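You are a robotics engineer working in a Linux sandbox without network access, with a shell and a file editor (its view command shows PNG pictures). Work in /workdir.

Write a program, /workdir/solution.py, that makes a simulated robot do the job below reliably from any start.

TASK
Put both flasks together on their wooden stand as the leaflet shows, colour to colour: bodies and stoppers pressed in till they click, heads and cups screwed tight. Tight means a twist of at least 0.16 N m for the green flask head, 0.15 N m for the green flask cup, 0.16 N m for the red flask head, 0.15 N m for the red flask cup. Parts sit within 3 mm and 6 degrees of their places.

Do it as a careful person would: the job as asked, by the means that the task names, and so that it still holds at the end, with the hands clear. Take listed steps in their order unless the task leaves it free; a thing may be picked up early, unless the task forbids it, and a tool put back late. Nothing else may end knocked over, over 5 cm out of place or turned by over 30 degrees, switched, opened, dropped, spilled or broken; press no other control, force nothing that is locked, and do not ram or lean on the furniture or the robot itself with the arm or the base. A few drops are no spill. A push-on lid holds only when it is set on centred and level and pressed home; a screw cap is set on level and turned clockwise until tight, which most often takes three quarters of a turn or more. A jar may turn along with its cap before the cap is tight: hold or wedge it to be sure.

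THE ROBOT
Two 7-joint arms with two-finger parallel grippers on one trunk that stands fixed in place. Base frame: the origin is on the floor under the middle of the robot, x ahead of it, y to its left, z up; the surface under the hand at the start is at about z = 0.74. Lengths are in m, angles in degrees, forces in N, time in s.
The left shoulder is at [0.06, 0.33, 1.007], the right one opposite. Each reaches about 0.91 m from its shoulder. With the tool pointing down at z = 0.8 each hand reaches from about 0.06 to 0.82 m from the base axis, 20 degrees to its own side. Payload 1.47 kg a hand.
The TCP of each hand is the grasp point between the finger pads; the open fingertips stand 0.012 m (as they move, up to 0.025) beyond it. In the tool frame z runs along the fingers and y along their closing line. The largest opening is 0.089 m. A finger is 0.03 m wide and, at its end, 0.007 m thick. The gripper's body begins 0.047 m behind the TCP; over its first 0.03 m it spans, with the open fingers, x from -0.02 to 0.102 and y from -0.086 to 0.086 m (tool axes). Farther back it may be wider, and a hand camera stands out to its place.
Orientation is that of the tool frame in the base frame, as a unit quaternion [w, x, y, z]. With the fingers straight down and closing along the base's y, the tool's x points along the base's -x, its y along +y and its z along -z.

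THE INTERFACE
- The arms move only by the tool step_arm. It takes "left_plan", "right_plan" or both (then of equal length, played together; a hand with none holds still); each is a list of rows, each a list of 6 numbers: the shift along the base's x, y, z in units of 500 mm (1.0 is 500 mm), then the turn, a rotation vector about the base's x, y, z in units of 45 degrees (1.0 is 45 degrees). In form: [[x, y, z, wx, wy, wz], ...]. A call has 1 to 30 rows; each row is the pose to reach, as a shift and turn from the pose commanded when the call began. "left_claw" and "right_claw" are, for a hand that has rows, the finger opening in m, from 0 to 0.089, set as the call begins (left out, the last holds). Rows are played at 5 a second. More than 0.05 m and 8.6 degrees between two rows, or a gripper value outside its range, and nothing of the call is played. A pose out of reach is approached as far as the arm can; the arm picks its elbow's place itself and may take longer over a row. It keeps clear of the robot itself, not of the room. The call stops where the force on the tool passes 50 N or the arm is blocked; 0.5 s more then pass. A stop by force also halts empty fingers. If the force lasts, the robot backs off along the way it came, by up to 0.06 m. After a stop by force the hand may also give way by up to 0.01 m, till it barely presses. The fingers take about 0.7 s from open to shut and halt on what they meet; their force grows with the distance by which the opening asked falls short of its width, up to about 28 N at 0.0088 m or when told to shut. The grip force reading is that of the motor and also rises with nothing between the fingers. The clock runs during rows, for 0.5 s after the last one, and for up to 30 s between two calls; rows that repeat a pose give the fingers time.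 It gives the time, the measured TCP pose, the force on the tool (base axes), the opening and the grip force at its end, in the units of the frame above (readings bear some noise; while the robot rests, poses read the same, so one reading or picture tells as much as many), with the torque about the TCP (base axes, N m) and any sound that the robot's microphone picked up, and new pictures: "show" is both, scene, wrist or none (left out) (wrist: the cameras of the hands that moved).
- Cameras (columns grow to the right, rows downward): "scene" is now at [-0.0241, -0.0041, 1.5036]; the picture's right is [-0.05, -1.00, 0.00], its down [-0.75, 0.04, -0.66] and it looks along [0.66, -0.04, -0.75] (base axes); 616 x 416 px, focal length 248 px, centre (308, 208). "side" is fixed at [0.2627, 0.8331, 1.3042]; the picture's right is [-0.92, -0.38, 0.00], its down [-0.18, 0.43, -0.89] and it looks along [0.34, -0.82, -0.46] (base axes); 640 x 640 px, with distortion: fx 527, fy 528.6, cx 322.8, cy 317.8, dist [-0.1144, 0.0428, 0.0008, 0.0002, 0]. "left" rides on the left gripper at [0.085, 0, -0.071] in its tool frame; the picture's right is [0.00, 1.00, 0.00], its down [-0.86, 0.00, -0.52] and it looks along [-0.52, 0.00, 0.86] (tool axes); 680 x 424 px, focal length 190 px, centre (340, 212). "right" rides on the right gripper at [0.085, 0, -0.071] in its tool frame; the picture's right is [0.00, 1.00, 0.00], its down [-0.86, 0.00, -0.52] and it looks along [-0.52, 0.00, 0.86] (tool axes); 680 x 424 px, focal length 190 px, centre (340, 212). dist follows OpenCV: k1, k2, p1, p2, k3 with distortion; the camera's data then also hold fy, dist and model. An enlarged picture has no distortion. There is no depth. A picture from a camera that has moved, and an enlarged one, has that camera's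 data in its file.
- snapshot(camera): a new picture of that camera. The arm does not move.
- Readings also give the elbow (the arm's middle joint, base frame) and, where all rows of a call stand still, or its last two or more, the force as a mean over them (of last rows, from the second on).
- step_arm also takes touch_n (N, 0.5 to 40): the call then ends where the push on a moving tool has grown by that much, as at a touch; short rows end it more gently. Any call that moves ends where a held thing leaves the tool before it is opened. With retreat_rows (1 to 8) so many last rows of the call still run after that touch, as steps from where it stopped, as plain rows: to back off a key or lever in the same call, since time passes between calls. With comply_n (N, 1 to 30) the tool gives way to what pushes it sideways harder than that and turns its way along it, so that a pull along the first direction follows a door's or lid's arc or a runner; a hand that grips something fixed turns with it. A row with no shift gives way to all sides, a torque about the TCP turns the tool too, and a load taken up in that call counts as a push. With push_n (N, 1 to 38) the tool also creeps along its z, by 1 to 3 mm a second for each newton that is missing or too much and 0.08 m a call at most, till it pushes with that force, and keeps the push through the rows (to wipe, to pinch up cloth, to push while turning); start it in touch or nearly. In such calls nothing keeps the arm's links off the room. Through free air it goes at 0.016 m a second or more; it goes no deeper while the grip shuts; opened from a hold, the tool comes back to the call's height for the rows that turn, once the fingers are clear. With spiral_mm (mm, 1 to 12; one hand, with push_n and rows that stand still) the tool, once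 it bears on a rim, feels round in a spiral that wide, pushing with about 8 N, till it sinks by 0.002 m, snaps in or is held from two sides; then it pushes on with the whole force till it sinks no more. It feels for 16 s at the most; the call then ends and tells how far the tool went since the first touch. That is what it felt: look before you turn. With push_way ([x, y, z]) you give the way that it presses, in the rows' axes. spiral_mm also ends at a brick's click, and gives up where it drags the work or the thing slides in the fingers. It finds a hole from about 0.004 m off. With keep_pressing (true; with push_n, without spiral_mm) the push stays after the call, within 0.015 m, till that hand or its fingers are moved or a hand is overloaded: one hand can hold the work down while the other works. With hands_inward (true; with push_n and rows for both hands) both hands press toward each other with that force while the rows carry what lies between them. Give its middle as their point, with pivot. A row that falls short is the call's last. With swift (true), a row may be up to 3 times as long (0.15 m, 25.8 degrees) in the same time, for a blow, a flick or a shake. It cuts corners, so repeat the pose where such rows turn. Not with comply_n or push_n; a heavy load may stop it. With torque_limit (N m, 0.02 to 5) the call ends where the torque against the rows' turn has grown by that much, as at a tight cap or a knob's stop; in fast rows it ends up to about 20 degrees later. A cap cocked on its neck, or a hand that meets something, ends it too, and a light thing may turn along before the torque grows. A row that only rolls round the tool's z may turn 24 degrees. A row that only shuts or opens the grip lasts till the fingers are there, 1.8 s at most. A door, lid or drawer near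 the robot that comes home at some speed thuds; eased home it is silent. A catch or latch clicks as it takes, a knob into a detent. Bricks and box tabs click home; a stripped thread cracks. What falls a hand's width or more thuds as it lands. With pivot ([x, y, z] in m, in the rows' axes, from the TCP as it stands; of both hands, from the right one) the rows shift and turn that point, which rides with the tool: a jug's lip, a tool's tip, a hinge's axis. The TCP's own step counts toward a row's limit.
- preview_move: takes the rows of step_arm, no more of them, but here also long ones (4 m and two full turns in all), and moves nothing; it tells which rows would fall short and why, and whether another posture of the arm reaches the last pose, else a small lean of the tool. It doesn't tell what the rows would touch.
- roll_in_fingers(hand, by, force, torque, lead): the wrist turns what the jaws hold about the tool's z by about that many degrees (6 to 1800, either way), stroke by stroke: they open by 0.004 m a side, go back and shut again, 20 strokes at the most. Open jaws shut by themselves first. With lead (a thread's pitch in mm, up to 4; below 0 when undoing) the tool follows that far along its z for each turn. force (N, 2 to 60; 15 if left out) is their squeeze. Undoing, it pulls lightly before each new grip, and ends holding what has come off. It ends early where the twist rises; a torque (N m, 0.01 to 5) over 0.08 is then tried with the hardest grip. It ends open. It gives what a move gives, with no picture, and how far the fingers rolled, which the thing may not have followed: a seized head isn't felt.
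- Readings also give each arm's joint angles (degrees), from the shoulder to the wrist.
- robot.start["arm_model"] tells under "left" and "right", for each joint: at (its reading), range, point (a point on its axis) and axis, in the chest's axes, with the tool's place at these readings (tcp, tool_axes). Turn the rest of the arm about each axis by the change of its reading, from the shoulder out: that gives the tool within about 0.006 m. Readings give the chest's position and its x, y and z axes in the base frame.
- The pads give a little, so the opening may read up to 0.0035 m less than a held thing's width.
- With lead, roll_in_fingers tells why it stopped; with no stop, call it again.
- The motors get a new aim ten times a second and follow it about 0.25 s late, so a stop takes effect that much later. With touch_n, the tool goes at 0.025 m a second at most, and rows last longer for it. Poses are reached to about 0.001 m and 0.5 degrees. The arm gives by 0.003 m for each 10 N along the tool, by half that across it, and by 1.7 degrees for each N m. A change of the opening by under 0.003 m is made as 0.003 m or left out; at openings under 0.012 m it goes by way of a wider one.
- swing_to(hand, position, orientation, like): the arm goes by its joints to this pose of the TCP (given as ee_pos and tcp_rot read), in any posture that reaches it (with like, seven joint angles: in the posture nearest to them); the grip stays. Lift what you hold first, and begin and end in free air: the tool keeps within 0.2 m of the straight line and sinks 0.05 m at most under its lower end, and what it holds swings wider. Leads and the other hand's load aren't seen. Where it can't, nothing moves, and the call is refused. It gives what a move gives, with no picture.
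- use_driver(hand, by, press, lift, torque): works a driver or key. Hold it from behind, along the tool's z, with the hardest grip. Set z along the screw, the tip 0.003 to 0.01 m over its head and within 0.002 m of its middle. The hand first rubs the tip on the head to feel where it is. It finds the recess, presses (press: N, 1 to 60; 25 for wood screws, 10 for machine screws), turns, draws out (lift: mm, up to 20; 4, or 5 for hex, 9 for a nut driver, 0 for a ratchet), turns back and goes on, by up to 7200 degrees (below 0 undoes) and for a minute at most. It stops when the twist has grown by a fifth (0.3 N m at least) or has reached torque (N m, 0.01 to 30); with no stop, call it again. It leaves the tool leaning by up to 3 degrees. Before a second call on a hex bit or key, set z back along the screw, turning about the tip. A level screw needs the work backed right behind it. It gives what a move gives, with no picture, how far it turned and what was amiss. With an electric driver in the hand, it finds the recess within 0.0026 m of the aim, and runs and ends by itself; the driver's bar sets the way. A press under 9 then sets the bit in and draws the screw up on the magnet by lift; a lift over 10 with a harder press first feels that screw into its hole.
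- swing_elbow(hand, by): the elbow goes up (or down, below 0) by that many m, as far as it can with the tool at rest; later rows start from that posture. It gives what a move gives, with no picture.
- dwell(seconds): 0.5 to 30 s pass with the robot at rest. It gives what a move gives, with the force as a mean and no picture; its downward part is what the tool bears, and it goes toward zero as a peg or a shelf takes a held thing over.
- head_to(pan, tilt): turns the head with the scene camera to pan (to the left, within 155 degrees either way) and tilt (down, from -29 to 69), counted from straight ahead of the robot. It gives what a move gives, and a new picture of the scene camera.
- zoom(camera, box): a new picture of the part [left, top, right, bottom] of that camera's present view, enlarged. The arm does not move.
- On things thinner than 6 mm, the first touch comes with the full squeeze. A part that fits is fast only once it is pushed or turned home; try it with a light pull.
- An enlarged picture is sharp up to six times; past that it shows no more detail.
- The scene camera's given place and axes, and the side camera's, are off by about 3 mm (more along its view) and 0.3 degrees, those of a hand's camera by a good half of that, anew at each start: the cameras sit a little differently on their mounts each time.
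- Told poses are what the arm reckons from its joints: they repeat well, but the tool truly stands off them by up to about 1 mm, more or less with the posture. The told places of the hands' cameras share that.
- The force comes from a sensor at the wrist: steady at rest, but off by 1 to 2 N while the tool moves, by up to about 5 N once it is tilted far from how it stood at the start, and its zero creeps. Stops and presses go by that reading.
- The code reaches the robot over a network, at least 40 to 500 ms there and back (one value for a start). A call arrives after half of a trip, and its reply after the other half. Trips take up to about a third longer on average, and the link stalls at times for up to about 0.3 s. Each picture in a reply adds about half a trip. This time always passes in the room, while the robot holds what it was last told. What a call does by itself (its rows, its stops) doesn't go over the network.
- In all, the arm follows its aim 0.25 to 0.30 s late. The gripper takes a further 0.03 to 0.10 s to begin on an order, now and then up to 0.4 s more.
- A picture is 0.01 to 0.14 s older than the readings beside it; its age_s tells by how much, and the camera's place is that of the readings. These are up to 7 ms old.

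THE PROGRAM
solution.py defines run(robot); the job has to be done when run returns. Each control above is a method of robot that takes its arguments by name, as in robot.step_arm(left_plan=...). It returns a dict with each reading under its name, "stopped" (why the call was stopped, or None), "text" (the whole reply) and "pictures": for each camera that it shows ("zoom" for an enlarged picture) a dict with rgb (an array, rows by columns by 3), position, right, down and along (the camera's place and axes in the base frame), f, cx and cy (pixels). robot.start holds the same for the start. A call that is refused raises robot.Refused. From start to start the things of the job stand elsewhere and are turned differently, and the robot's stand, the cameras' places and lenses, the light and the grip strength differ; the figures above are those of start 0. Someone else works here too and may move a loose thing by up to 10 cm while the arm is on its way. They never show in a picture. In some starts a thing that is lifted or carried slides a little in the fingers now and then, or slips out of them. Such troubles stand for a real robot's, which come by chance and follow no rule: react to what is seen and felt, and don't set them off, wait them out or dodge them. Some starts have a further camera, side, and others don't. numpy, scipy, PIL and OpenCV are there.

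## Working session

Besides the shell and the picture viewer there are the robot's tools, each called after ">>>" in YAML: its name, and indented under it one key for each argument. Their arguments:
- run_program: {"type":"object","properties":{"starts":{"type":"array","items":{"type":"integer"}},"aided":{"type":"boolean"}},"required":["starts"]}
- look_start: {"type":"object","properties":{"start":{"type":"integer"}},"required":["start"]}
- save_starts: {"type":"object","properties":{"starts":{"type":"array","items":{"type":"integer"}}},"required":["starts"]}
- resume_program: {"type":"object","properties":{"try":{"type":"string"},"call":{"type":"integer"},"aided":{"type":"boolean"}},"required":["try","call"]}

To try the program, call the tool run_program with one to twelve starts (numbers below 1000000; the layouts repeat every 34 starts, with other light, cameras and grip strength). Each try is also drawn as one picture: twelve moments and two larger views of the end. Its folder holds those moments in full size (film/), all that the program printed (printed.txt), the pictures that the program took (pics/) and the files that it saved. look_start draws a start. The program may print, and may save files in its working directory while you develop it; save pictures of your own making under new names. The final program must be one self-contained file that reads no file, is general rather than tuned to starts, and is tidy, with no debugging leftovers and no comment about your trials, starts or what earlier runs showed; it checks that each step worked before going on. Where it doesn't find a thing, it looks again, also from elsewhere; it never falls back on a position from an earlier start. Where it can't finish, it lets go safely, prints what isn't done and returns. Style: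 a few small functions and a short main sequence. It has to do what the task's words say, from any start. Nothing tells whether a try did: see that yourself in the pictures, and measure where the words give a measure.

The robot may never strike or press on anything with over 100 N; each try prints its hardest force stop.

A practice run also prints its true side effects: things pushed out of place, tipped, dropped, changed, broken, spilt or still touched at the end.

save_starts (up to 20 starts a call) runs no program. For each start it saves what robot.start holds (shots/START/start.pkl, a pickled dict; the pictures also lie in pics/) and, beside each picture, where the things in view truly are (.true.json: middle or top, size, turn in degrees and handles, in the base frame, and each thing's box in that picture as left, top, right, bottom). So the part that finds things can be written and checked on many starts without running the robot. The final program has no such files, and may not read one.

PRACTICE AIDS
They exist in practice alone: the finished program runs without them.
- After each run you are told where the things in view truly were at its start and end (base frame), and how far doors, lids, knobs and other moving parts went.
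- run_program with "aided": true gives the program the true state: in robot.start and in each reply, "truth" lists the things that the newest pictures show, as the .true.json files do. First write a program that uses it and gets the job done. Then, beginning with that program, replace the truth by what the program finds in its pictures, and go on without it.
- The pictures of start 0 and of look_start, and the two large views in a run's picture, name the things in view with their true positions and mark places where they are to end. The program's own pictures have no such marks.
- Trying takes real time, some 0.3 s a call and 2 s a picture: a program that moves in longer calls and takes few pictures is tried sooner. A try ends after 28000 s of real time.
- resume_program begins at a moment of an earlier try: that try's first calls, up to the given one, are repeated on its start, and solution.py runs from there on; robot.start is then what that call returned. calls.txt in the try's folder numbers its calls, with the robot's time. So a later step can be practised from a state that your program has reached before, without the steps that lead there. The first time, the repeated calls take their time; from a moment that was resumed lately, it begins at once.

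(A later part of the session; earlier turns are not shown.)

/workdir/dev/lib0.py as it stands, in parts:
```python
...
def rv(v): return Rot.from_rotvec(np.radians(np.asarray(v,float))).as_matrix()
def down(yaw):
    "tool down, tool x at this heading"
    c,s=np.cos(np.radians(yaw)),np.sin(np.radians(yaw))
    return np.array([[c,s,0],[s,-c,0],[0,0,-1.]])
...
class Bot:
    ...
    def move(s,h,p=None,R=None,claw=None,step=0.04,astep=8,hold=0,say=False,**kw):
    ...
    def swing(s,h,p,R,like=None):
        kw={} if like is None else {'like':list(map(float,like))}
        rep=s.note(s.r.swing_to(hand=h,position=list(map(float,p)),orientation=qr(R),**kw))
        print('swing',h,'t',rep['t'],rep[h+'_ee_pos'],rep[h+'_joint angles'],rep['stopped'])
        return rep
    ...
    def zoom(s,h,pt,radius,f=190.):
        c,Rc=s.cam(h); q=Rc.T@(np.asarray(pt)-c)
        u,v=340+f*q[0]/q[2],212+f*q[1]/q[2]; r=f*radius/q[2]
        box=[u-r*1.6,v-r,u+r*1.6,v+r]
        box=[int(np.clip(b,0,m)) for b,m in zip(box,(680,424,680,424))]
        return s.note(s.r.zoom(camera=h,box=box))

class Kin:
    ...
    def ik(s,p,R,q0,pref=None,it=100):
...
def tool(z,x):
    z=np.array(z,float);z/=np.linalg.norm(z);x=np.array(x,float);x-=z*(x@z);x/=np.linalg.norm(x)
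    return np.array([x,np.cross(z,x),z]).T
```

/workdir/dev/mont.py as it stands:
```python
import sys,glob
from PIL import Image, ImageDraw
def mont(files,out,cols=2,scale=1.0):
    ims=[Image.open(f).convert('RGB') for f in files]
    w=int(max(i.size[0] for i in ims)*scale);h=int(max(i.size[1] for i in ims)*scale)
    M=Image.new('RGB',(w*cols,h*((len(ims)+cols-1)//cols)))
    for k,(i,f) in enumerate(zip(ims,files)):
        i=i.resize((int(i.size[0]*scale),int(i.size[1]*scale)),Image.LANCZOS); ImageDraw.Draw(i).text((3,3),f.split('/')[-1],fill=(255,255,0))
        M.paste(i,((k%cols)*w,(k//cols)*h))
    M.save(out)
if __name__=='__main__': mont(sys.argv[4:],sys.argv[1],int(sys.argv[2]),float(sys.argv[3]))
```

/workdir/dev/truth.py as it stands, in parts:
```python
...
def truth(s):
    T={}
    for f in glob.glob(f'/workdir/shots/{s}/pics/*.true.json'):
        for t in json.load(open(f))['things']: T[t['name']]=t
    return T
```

View /workdir/pics/m.png

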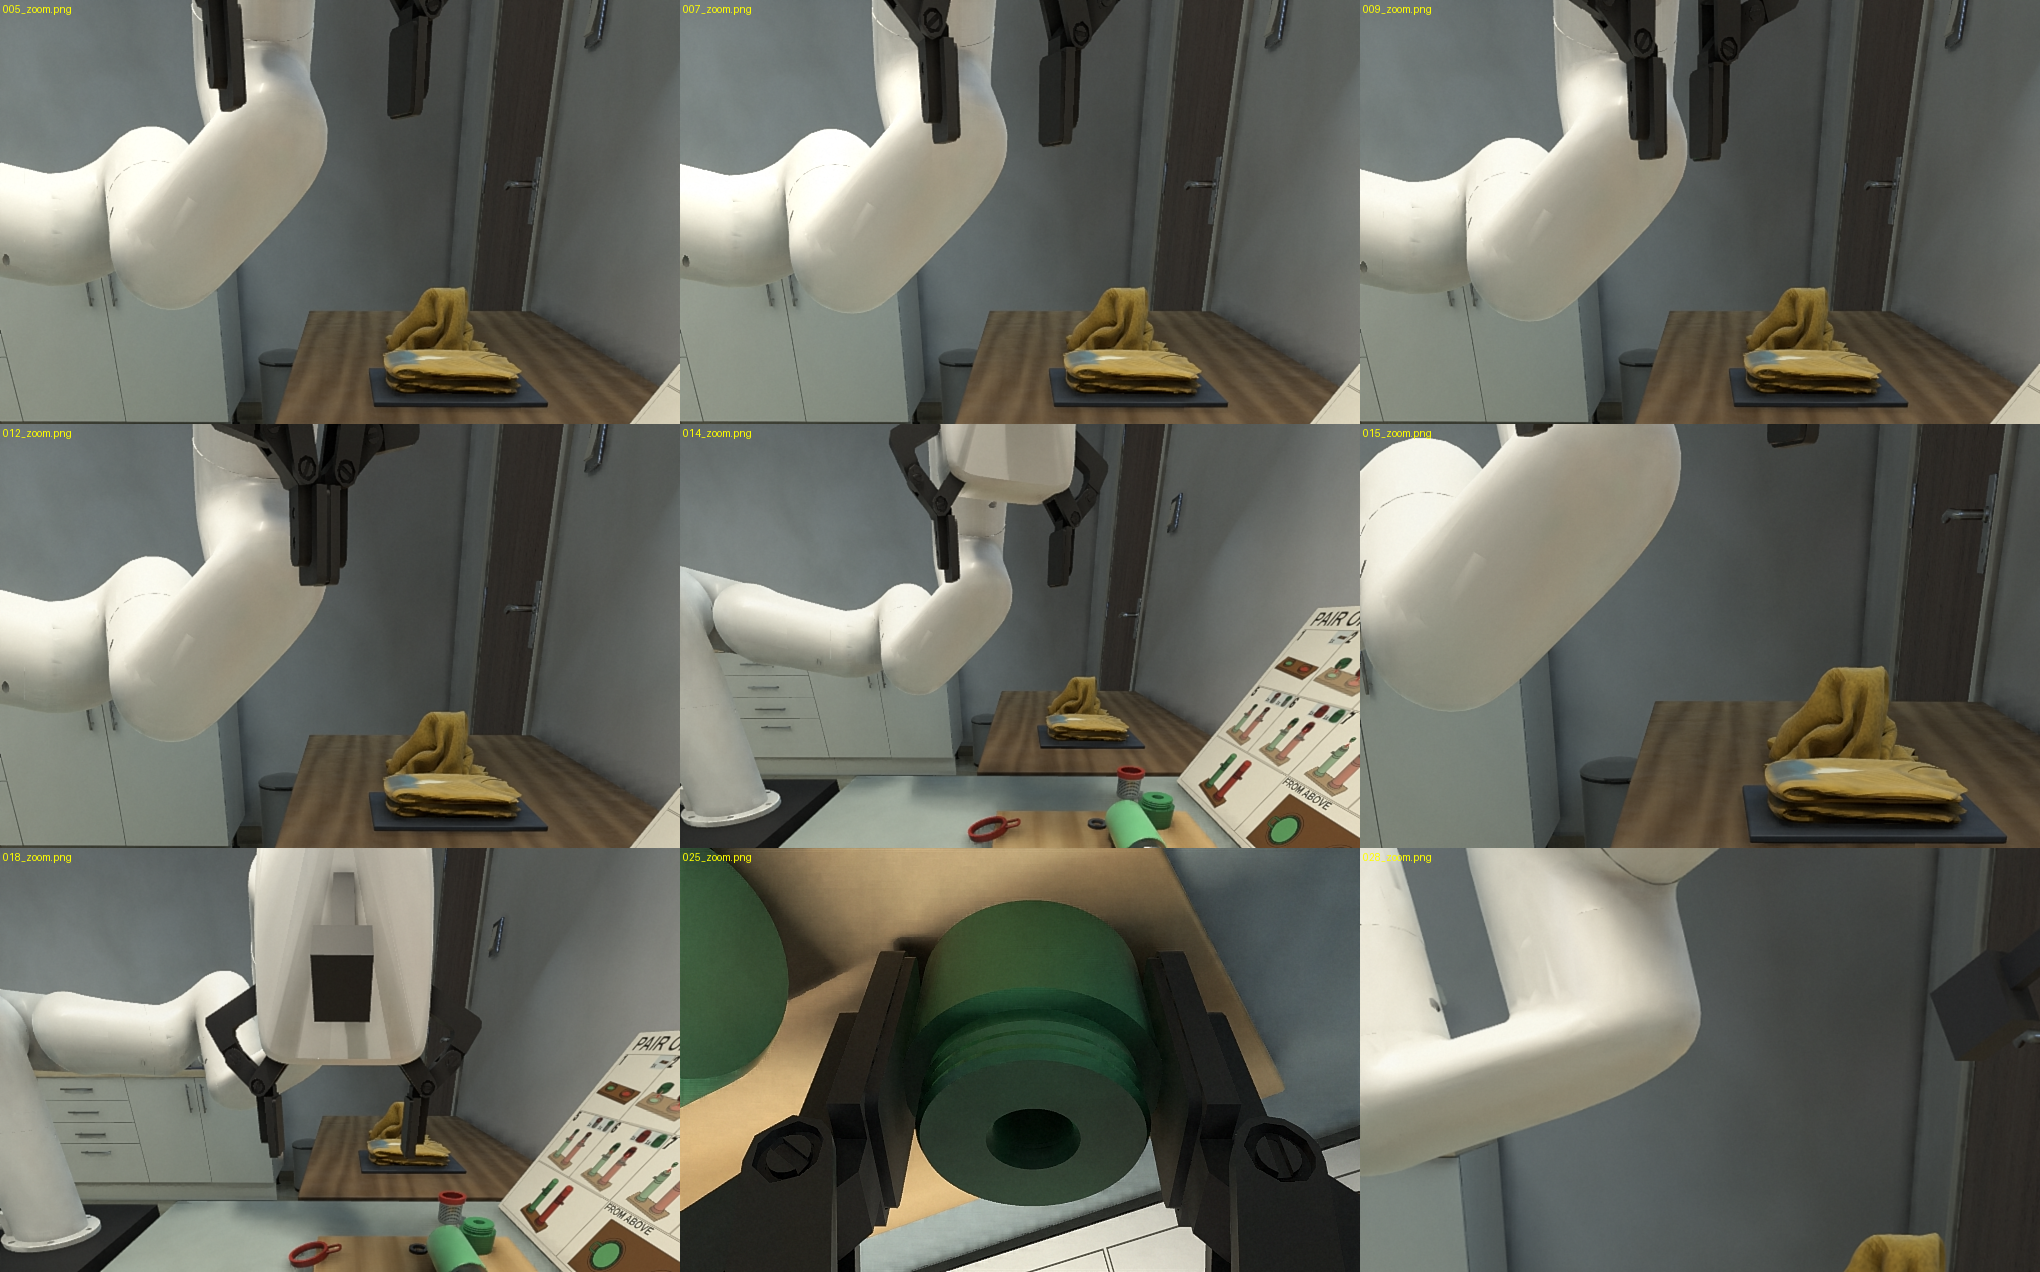

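```bash
cd /workdir; cat >> dev/lib0.py <<'E'
import time
def best_q(k,p,R):
    p=np.asarray(p,float); sh=k.pt[0]; az=np.arctan2(p[1]-sh[1],p[0]-sh[0])*k.ax[0][2]
    out=[]
    for j7 in (-2,0,2):
        q0=np.array([az,0.3,0,1.6,0,1.2,j7]); pref=q0.copy(); pref[6]=0
        q,e=k.ik(p,R,q0,it=60)
        out.append((e*1000+np.abs(q[[2,4]]).sum()*0.3+max(0,abs(q[6])-2.6),q,e))
    out.sort(key=lambda t:t[0]); return out[0][1:]
def go(b,h,p,R):
    k=Kin(b.r.start if 'arm_model' in b.r.start else pickle.load(open('/workdir/shots/0/start.pkl','rb')),h)
    q,e=best_q(k,p,R); print('ik',np.degrees(q).round(),e)
    return b.swing(h,p,R,like=np.degrees(q))
E
cat > solution.py <<'E'
import sys,os,time; sys.path.insert(0,'/workdir/dev')
from lib0 import *
def run(robot):
    t0=time.time()
    b=Bot(robot)
    T=lambda n: np.array(b.truth[n]['centre'])
    go(b,'left',[0.5,0.25,1.04],down(-90))
    b.swing('right',[0.5,-0.17,0.90],tool([0,1,0],[0,0,1]),like=[-8,21,-2,126,82,96,-148])
    for w in (0.089,0.054,0.022,0.0):
        b.move('left',[0.5,0.08,0.93],down(-90),claw=w,hold=4)
        b.zoom('right',[0.5,0.08,0.97],0.07)
    b.move('left',[0.5,0.08,0.93],down(0),claw=0.089)
    b.zoom('right',[0.5,0.08,1.03],0.14)
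    b.zoom('right',[0.5,0.08,0.96],0.06)
    b.move('left',[0.5,0.08,0.93],down(90),claw=0.089)
    b.zoom('right',[0.5,0.08,1.03],0.14)
    b.move('left',[0.5,0.25,0.95],down(0))
    print('wall',time.time()-t0)
    for n,w,dz,yaw in [('green flask head',0.048,0.008,-100),('large tea strainer',0.043,0.03,-100),('green spout stopper',0.022,0.02,-100),('red flask cup',0.054,0.02,-120),('green flask boot',0.054,0.018,-90)]:
        b.move('left',T(n)+[0,0,0.1],down(yaw),claw=w+0.014)
        b.move('left',T(n)+[0,0,dz],down(yaw),touch_n=5)
        b.move('left',claw=0.0,hold=3)
        b.zoom('left',T(n),0.04)
        b.move('left',T(n)+[0,0,0.15])
        b.move('left',[0.5,0.0,0.985+dz],down(0))
        b.move('left',[0.5,0.0,0.985+dz],down(-90))
        b.zoom('right',[0.5,0.0,0.985],0.035)
        b.move('left',[0.5,0.02,1.04],rv([-50,0,0])@down(-90))
        b.zoom('right',[0.5,0.01,1.03],0.04)
        b.move('left',[0.5,0.1,1.0],down(-90))
        P=np.array([t['centre'] for t in robot.start['truth'] if t['name']==n][0])
        b.move('left',P+[0,0,0.1],down(yaw))
        b.move('left',P+[0,0,dz],down(yaw),touch_n=5)
        b.move('left',claw=w+0.014,hold=3)
        b.move('left',P+[0,0,0.1],down(yaw))
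        print('wall',time.time()-t0)
    robot.head_to(pan=0,tilt=50)
E
```

```text
(no output)
```

>>> run_program:
  starts: [0]
  aided: true

```text
start 0: the program ran to its end; ended at 187 s after 92 calls; force stops 0; side effects: none; picture: runs/008_start0/film.png
truly, at the start (base frame, m): green flask boot middle [0.475, 0.119, 0.759], turned -178.0 degrees; green carry ring middle [0.474, -0.177, 0.753], turned -163.0 degrees; small tea strainer middle [0.59, -0.255, 0.771], turned -94.0 degrees; red flask boot middle [0.549, -0.356, 0.759], turned -126.0 degrees; red carry ring middle [0.463, 0.245, 0.754], turned -3.0 degrees; large tea strainer middle [0.676, 0.391, 0.762], turned -140.0 degrees; green flask body middle [0.631, 0.175, 0.773], turned -76.0 degrees; green flask head middle [0.682, 0.271, 0.768], turned -123.0 degrees; green spout stopper middle [0.61, 0.09, 0.758], turned 104.0 degrees; green flask cup middle [0.676, -0.482, 0.764], turned 57.0 degrees; red flask body middle [0.7, -0.092, 0.82], turned -4.0 degrees; red flask head middle [0.706, -0.179, 0.768], turned -25.0 degrees; red spout stopper middle [0.706, -0.289, 0.758], turned 31.0 degrees; red flask cup middle [0.718, 0.097, 0.764], turned 119.0 degrees; flask stand middle [0.603, -0.09, 0.758], turned -90.0 degrees; flask kit board middle [0.603, -0.09, 0.747], turned -90.0 degrees
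truly, at the end (base frame, m): green flask boot middle [0.475, 0.119, 0.759], turned -178.0 degrees; green carry ring middle [0.474, -0.177, 0.753], turned -163.0 degrees; small tea strainer middle [0.59, -0.255, 0.771], turned -94.0 degrees; red flask boot middle [0.549, -0.356, 0.759], turned -126.0 degrees; red carry ring middle [0.463, 0.245, 0.754], turned -3.0 degrees; large tea strainer middle [0.676, 0.39, 0.762], turned -140.0 degrees; green flask body middle [0.644, 0.175, 0.773], turned 0.0 degrees; green flask head middle [0.682, 0.271, 0.768], turned -123.0 degrees; green spout stopper middle [0.559, 0.13, 0.758], turned 107.0 degrees; green flask cup middle [0.676, -0.482, 0.764], turned 57.0 degrees; red flask body middle [0.7, -0.092, 0.82], turned -4.0 degrees; red flask head middle [0.706, -0.179, 0.768], turned -24.0 degrees; red spout stopper middle [0.706, -0.289, 0.758], turned 31.0 degrees; red flask cup middle [0.718, 0.097, 0.764], turned 119.0 degrees; flask stand middle [0.603, -0.09, 0.758], turned -90.0 degrees; flask kit board middle [0.603, -0.09, 0.747], turned -90.0 degrees
w 0.0675 0.1 stop None J [17.4, 60.1, 4.1, 55.3, -4.0, 64.9, -98.9]
left t 155.8 -> [0.7176 0.0978 0.8632] err mm [-0.4  0.8 -0.8] deg 0.16 F [0.2, -0.1, 0.1] T [0.02, 0.04, -0.01] w 0.0675 0.1 stop None J [17.3, 55.3, 4.6, 50.9, -4.2, 73.9, -98.9]
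wall 244.072509765625
left t 158.7 -> [0.4762 0.1182 0.86  ] err mm [ 1.2 -0.8  1. ] deg 0.42 F [0.0, 0.3, 0.1] T [-0.04, 0.0, -0.01] w 0.0675 0.1 stop None J [25.5, 7.5, 1.6, 126.9, -0.4, 45.2, -62.6]
left t 162.6 -> [0.4739 0.119  0.7771] err mm [-1.1  0.   0.1] deg 0.18 F [0.4, 0.0, 0.2] T [0.0, 0.06, -0.01] w 0.0675 0.1 stop None J [25.2, 17.6, 1.8, 129.9, -1.2, 32.5, -62.0]
left t 164.3 -> [0.4743 0.1189 0.7771] err mm [ 0.4 -0.1  0. ] deg 0.57 F [0.1, 0.2, -0.1] T [-0.02, 0.04, -0.01] w 0.0541 28.0 stop None J [24.9, 17.9, 2.0, 129.3, -0.8, 33.3, -62.4]
left t 166.0 -> [0.4729 0.1195 0.909 ] err mm [-1.1  0.5  0. ] deg 0.27 F [-0.2, -0.1, 0.1] T [0.01, -0.01, -0.01] w 0.0541 27.6 stop None J [24.1, 2.9, 2.9, 123.6, -0.1, 53.7, -62.9]
left t 169.1 -> [ 5.0060e-01 -5.0000e-04  1.0028e+00] err mm [ 0.6 -0.5 -0.2] deg 0.16 F [0.2, 0.5, -0.2] T [-0.07, 0.03, -0.01] w 0.0541 27.7 stop None J [34.2, 14.7, 3.1, 92.6, -0.9, 72.8, 37.3]
left t 172.2 -> [ 5.0040e-01 -1.0000e-04  1.0029e+00] err mm [ 0.4 -0.1 -0.1] deg 0.16 F [0.1, -0.4, -0.1] T [0.07, 0.02, 0.0] w 0.0541 27.9 stop None J [29.4, 14.6, 8.6, 92.8, -2.3, 72.7, -51.4]
left t 174.5 -> [0.4996 0.0208 1.0402] err mm [-0.4  0.8  0.2] deg 0.19 F [-0.2, 0.3, 0.1] T [-0.01, -0.02, -0.02] w 0.0541 28.0 stop None J [15.0, -0.7, 4.5, 118.4, 58.1, 58.5, -101.2]
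left t 177.0 -> [0.5007 0.0993 1.0005] err mm [ 0.7 -0.7  0.5] deg 0.14 F [0.2, -0.1, 0.0] T [0.02, 0.03, 0.0] w 0.0541 27.6 stop None J [19.2, 4.1, 8.7, 106.6, -0.8, 69.3, -61.9]
left t 178.4 -> [0.4752 0.1197 0.8578] err mm [ 0.2  0.7 -1.2] deg 0.16 F [0.2, -0.1, 0.0] T [0.01, 0.04, 0.01] w 0.0541 27.8 stop None J [18.5, 7.7, 8.5, 127.1, -1.6, 45.1, -62.0]
left t 182.4 -> [0.4751 0.1189 0.7779] err mm [ 0.1 -0.1  0.9] deg 0.18 F [0.5, 0.1, -0.1] T [0.0, 0.08, 0.0] w 0.0541 27.7 stop None J [19.0, 17.8, 7.8, 129.6, -4.4, 32.8, -59.9]
left t 184.1 -> [0.4752 0.1189 0.7781] err mm [0.1 0.  0.2] deg 0.49 F [0.6, 0.0, 0.0] T [0.01, 0.1, -0.01] w 0.0678 0.0 stop None J [18.8, 18.0, 8.0, 129.1, -4.1, 33.5, -60.2]
left t 185.5 -> [0.4748 0.1186 0.8585] err mm [-0.2 -0.4 -0.5] deg 0.16 F [0.3, 0.4, 0.0] T [-0.06, 0.04, -0.01] w 0.0678 0.1 stop None J [17.9, 7.8, 9.2, 126.9, -1.8, 45.5, -61.8]
wall 291.9317479133606
```

```bash
cd /workdir; R=runs/008_start0; grep -E '^(left|right) t |^swing|^wall|^ik' $R/printed.txt | cut -c1-230 | head -50; grep wall $R/printed.txt; python3 dev/mont.py pics/m.png 3 1 $(ls $R/pics/*zoom.png | head -7);  python3 dev/mont.py pics/m2.png 3 1 $(ls $R/pics/*zoom.png | tail -n +8)
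```

```text
ik [  9.  -6.   1. 112.   0.  74. -80.] 2.757029645944791e-16
swing left t 2.3 [0.5001, 0.25, 1.0403] [15.6, -6.2, -5.1, 111.7, -0.3, 74.5, -79.5] None
swing right t 9.1 [0.5003, -0.1699, 0.8996] [-15.2, 29.4, 3.4, 123.4, 78.3, 94.1, -152.8] None
left t 11.8 -> [0.4995 0.08   0.9296] err mm [-0.5  0.  -0.4] deg 0.26 F [0.4, 0.2, 0.0] T [-0.03, 0.05, 0.0] w 0.089 0.1 stop None J [18.4, 9.0, 11.9, 112.5, -2.5, 58.8, -58.6]
left t 13.7 -> [0.5007 0.0799 0.9307] err mm [ 0.7 -0.1  0.7] deg 0.26 F [0.3, -0.1, -0.5] T [0.02, 0.05, -0.01] w 0.0541 0.2 stop None J [18.4, 9.1, 11.9, 112.1, -2.5, 59.0, -58.6]
left t 15.6 -> [0.4998 0.08   0.9298] err mm [-0.2  0.  -0.2] deg 0.26 F [0.3, 0.0, 0.0] T [0.01, 0.05, -0.01] w 0.0221 0.0 stop None J [18.2, 8.9, 11.9, 112.7, -1.9, 58.4, -59.0]
left t 17.5 -> [0.4997 0.08   0.9297] err mm [-0.3  0.  -0.3] deg 0.26 F [0.4, 0.0, -0.1] T [0.01, 0.07, -0.01] w 0.0 23.0 stop None J [18.2, 8.9, 11.9, 112.7, -1.9, 58.4, -59.0]
left t 20.8 -> [0.5002 0.0802 0.9302] err mm [0.2 0.2 0.2] deg 0.54 F [0.4, 0.1, 0.0] T [-0.02, 0.06, -0.01] w 0.089 0.1 stop None J [23.7, 8.9, 6.1, 112.3, -0.7, 58.8, 30.3]
left t 24.2 -> [0.4997 0.0796 0.9302] err mm [-0.3 -0.4  0.2] deg 0.11 F [0.3, 0.0, -0.1] T [0.0, 0.05, 0.0] w 0.089 0.0 stop None J [29.1, 8.9, 0.5, 112.3, 0.0, 58.9, 119.7]
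left t 27.6 -> [0.5    0.2504 0.9499] err mm [ 0.   0.4 -0.1] deg 0.47 F [0.0, 0.4, -0.5] T [-0.05, 0.0, -0.01] w 0.089 0.1 stop None J [16.7, -3.3, -6.4, 123.6, -0.4, 59.6, 10.2]
wall 32.081300497055054
left t 30.9 -> [0.6823 0.2713 0.8687] err mm [0.3 0.3 0.7] deg 0.47 F [0.4, -0.3, 0.1] T [0.04, 0.05, -0.01] w 0.0621 0.0 stop None J [5.2, 35.5, 0.4, 83.8, -0.6, 60.9, -93.9]
left t 35.3 -> [0.6813 0.2705 0.775 ] err mm [-0.7 -0.5 -1. ] deg 0.26 F [-0.1, 0.0, 0.0] T [0.0, -0.02, -0.01] w 0.0621 0.1 stop None J [4.5, 42.9, 1.1, 87.7, -0.7, 49.5, -94.2]
left t 37.2 -> [0.6817 0.2705 0.7754] err mm [0.4 0.  0.4] deg 0.11 F [-0.1, 0.0, 0.1] T [0.0, -0.02, -0.01] w 0.048 27.8 stop None J [4.5, 42.9, 1.1, 87.6, -0.7, 49.5, -94.2]
left t 38.9 -> [0.682  0.2717 0.9181] err mm [0.  0.7 0.1] deg 0.16 F [0.1, -0.1, -0.7] T [0.02, 0.03, 0.0] w 0.048 27.5 stop None J [3.8, 33.0, 2.1, 79.5, -1.0, 67.7, -94.1]
left t 42.2 -> [ 5.005e-01 -4.000e-04  9.927e-01] err mm [ 0.5 -0.4 -0.3] deg 0.34 F [0.2, 0.3, 0.1] T [-0.05, 0.02, -0.01] w 0.048 27.5 stop None J [36.7, 15.0, 0.2, 93.7, -0.1, 71.6, 36.9]
left t 45.3 -> [ 0.5   -0.     0.993] err mm [ 0. -0.  0.] deg 0.16 F [0.0, 0.2, -0.3] T [-0.03, 0.01, 0.0] w 0.048 27.8 stop None J [31.4, 14.7, 6.2, 94.2, -1.6, 71.2, -52.1]
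left t 47.6 -> [0.4992 0.0198 1.04  ] err mm [-0.8 -0.2  0. ] deg 0.35 F [-0.1, 0.5, 0.2] T [0.0, -0.01, -0.02] w 0.048 27.6 stop None J [17.2, -0.8, 2.4, 118.7, 58.5, 58.3, -101.7]
left t 49.8 -> [0.5013 0.1002 1.0004] err mm [1.3 0.2 0.4] deg 0.44 F [0.5, -0.5, -0.1] T [0.1, 0.07, 0.02] w 0.048 27.2 stop None J [21.3, 4.3, 6.6, 106.4, -1.0, 69.5, -61.5]
left t 52.3 -> [0.6815 0.2713 0.8674] err mm [-0.5  0.3 -0.6] deg 0.26 F [0.0, 0.2, -0.1] T [-0.03, -0.01, 0.0] w 0.048 27.8 stop None J [5.0, 35.5, 0.6, 83.9, -0.3, 60.9, -94.4]
left t 56.6 -> [0.6818 0.2705 0.7759] err mm [-0.2 -0.5 -0.1] deg 0.15 F [0.5, -0.3, 0.0] T [0.05, 0.08, -0.01] w 0.048 27.6 stop None J [5.9, 42.8, -0.6, 87.8, 0.7, 49.3, -94.9]
left t 58.3 -> [0.6817 0.2705 0.7762] err mm [-0.1  0.   0.3] deg 0.00 F [0.3, 0.0, 0.2] T [0.0, 0.05, 0.0] w 0.0621 0.1 stop None J [5.9, 42.7, -0.6, 87.9, 0.7, 49.3, -94.9]
left t 59.8 -> [0.6821 0.2713 0.8688] err mm [0.1 0.3 0.8] deg 0.25 F [-0.2, 0.0, 0.5] T [0.0, -0.04, 0.0] w 0.0621 0.1 stop None J [5.4, 35.2, -0.1, 84.2, 0.2, 60.4, -94.6]
wall 88.13045406341553
left t 61.3 -> [0.6761 0.3907 0.8613] err mm [ 0.1 -0.3 -0.7] deg 0.18 F [-0.2, 0.1, 0.2] T [-0.03, -0.02, -0.02] w 0.057 0.0 stop None J [-4.7, 34.6, -1.3, 86.5, 1.0, 58.8, -106.4]
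left t 64.7 -> [0.6755 0.3911 0.7922] err mm [-0.5  0.1  0.2] deg 0.35 F [0.0, 0.0, 0.1] T [0.0, 0.0, 0.01] w 0.057 0.1 stop None J [-3.0, 40.1, -3.1, 89.5, 2.1, 50.4, -106.8]
left t 66.6 -> [0.6755 0.3911 0.7923] err mm [0.  0.  0.1] deg 0.16 F [0.1, 0.1, 0.1] T [-0.01, 0.01, 0.01] w 0.0419 27.8 stop None J [-3.0, 40.1, -3.1, 89.5, 2.1, 50.3, -106.8]
left t 68.9 -> [0.6764 0.3909 0.9108] err mm [ 0.4 -0.1 -1.2] deg 0.26 F [0.3, -0.1, -0.1] T [0.02, 0.05, -0.01] w 0.0419 27.9 stop None J [-3.5, 32.0, -2.7, 82.2, 1.1, 66.0, -106.3]
left t 73.0 -> [4.9980e-01 5.0000e-04 1.0166e+00] err mm [-0.2  0.5  1.6] deg 0.20 F [0.0, 0.4, 0.5] T [-0.06, 0.01, 0.0] w 0.0419 28.1 stop None J [35.2, 14.2, 1.9, 91.0, -0.6, 74.8, 37.2]
left t 76.1 -> [ 5.0090e-01 -4.0000e-04  1.0147e+00] err mm [ 0.9 -0.4 -0.3] deg 0.32 F [0.3, 0.4, -0.1] T [-0.06, 0.04, -0.01] w 0.0419 27.6 stop None J [27.2, 14.7, 11.3, 90.9, -3.0, 74.7, -50.8]
left t 78.4 -> [0.4992 0.0206 1.0399] err mm [-0.8  0.6 -0.1] deg 0.26 F [0.1, 0.0, 0.1] T [0.02, 0.01, -0.06] w 0.0419 28.0 stop None J [12.7, -0.9, 6.9, 118.7, 58.2, 58.2, -101.5]
left t 80.7 -> [0.5008 0.1002 1.0002] err mm [0.8 0.2 0.2] deg 0.36 F [0.5, 0.1, 0.1] T [0.02, 0.06, 0.0] w 0.0419 27.8 stop None J [17.0, 4.2, 11.0, 106.5, -0.9, 69.4, -61.5]
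left t 84.2 -> [0.6759 0.3902 0.8623] err mm [-0.1 -0.8  0.3] deg 0.49 F [0.0, -0.2, 0.0] T [0.03, 0.0, 0.0] w 0.0419 28.4 stop None J [-3.6, 34.5, -2.8, 86.5, 2.4, 59.1, -107.1]
left t 88.5 -> [0.6756 0.3905 0.7923] err mm [-0.4 -0.5  0.3] deg 0.16 F [-0.4, -0.6, 2.7] T [0.09, 0.05, 0.02] w 0.0419 28.0 stop None J [-3.7, 40.2, -2.4, 89.3, 1.9, 50.5, -106.7]
left t 90.2 -> [0.6757 0.3905 0.7915] err mm [ 0.1  0.  -0.8] deg 0.00 F [0.2, 0.3, 0.2] T [-0.04, 0.02, 0.0] w 0.057 0.1 stop None J [-3.7, 40.2, -2.4, 89.4, 1.9, 50.4, -106.7]
left t 91.2 -> [0.6755 0.3916 0.8615] err mm [-0.5  0.6 -0.5] deg 0.16 F [0.3, 0.0, -0.8] T [0.02, 0.05, -0.01] w 0.057 0.1 stop None J [-4.1, 34.5, -2.1, 86.6, 1.3, 58.9, -106.5]
wall 140.72924637794495
left t 94.3 -> [0.6103 0.0908 0.8579] err mm [ 0.3  0.8 -0.1] deg 0.28 F [0.3, -0.5, 0.0] T [0.08, 0.04, -0.01] w 0.0358 0.0 stop None J [21.1, 31.2, 3.0, 92.6, -2.0, 56.3, -75.5]
left t 99.0 -> [0.61   0.0891 0.7788] err mm [ 0.  -0.9  0.8] deg 0.44 F [-0.1, -0.1, 0.1] T [0.02, -0.02, -0.01] w 0.0358 0.2 stop None J [20.7, 38.2, 3.4, 95.3, -2.4, 46.5, -75.3]
left t 100.7 -> [0.61   0.0891 0.7788] err mm [0. 0. 0.] deg 0.00 F [0.1, -0.1, -0.1] T [0.02, 0.01, 0.0] w 0.0 22.5 stop None J [20.7, 38.2, 3.4, 95.3, -2.4, 46.5, -75.3]
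left t 102.6 -> [0.5586 0.1302 0.9086] err mm [-0.4  0.2  0.6] deg 0.14 F [0.4, -0.1, 0.3] T [0.02, 0.07, 0.0] w 0.0 22.3 stop None J [17.5, 15.9, 4.6, 106.8, -1.0, 57.2, -77.8]
left t 105.9 -> [0.501  0.     1.0044] err mm [ 1.   0.  -0.6] deg 0.65 F [0.1, -0.2, 0.0] T [0.03, 0.01, 0.0] w 0.0 22.3 stop None J [35.6, 14.4, 1.2, 92.8, 0.0, 72.5, 37.3]
left t 109.1 -> [4.9950e-01 1.0000e-04 1.0044e+00] err mm [-0.5  0.1 -0.6] deg 0.67 F [0.8, -0.1, -0.3] T [0.02, 0.11, 0.0] w 0.0 22.5 stop None J [31.5, 14.3, 6.3, 92.9, -1.8, 72.7, -52.5]
left t 111.5 -> [0.4999 0.0194 1.0407] err mm [-0.1 -0.6  0.7] deg 0.66 F [0.2, 0.2, 0.4] T [0.01, 0.03, -0.07] w 0.0 23.2 stop None J [17.6, -0.8, 2.2, 118.4, 58.0, 58.0, -100.4]
left t 114.1 -> [0.5004 0.0997 1.    ] err mm [ 0.4 -0.3  0. ] deg 0.18 F [0.1, 0.1, -0.2] T [-0.01, 0.01, -0.01] w 0.0 22.4 stop None J [21.5, 4.0, 6.3, 106.8, -0.5, 69.2, -62.1]
left t 116.0 -> [0.6099 0.0903 0.8566] err mm [-0.1  0.3 -1.4] deg 0.52 F [0.7, -0.3, -0.3] T [0.05, 0.11, 0.0] w 0.0 22.4 stop None J [18.9, 31.7, 5.8, 92.1, -3.8, 57.0, -74.3]
left t 119.8 -> [0.6098 0.09   0.7789] err mm [-0.2  0.   0.9] deg 0.29 F [0.5, -0.4, -0.1] T [0.06, 0.07, 0.0] w 0.0 22.5 stop None J [18.7, 38.1, 5.7, 95.6, -4.7, 46.3, -73.7]
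left t 121.7 -> [0.6098 0.09   0.7791] err mm [0.  0.  0.2] deg 0.11 F [0.4, -0.6, -0.2] T [0.08, 0.06, 0.0] w 0.0358 0.1 stop None J [18.7, 38.1, 5.7, 95.6, -4.6, 46.3, -73.7]
left t 123.5 -> [0.6094 0.0903 0.8569] err mm [-0.6  0.3 -1.1] deg 0.45 F [0.2, -0.5, 0.1] T [0.07, 0.03, 0.0] w 0.0358 0.1 stop None J [18.1, 31.2, 6.6, 92.9, -3.9, 56.2, -73.7]
wall 183.49473071098328
wall 32.081300497055054
wall 88.13045406341553
wall 140.72924637794495
wall 183.49473071098328
wall 244.072509765625
wall 291.9317479133606
```

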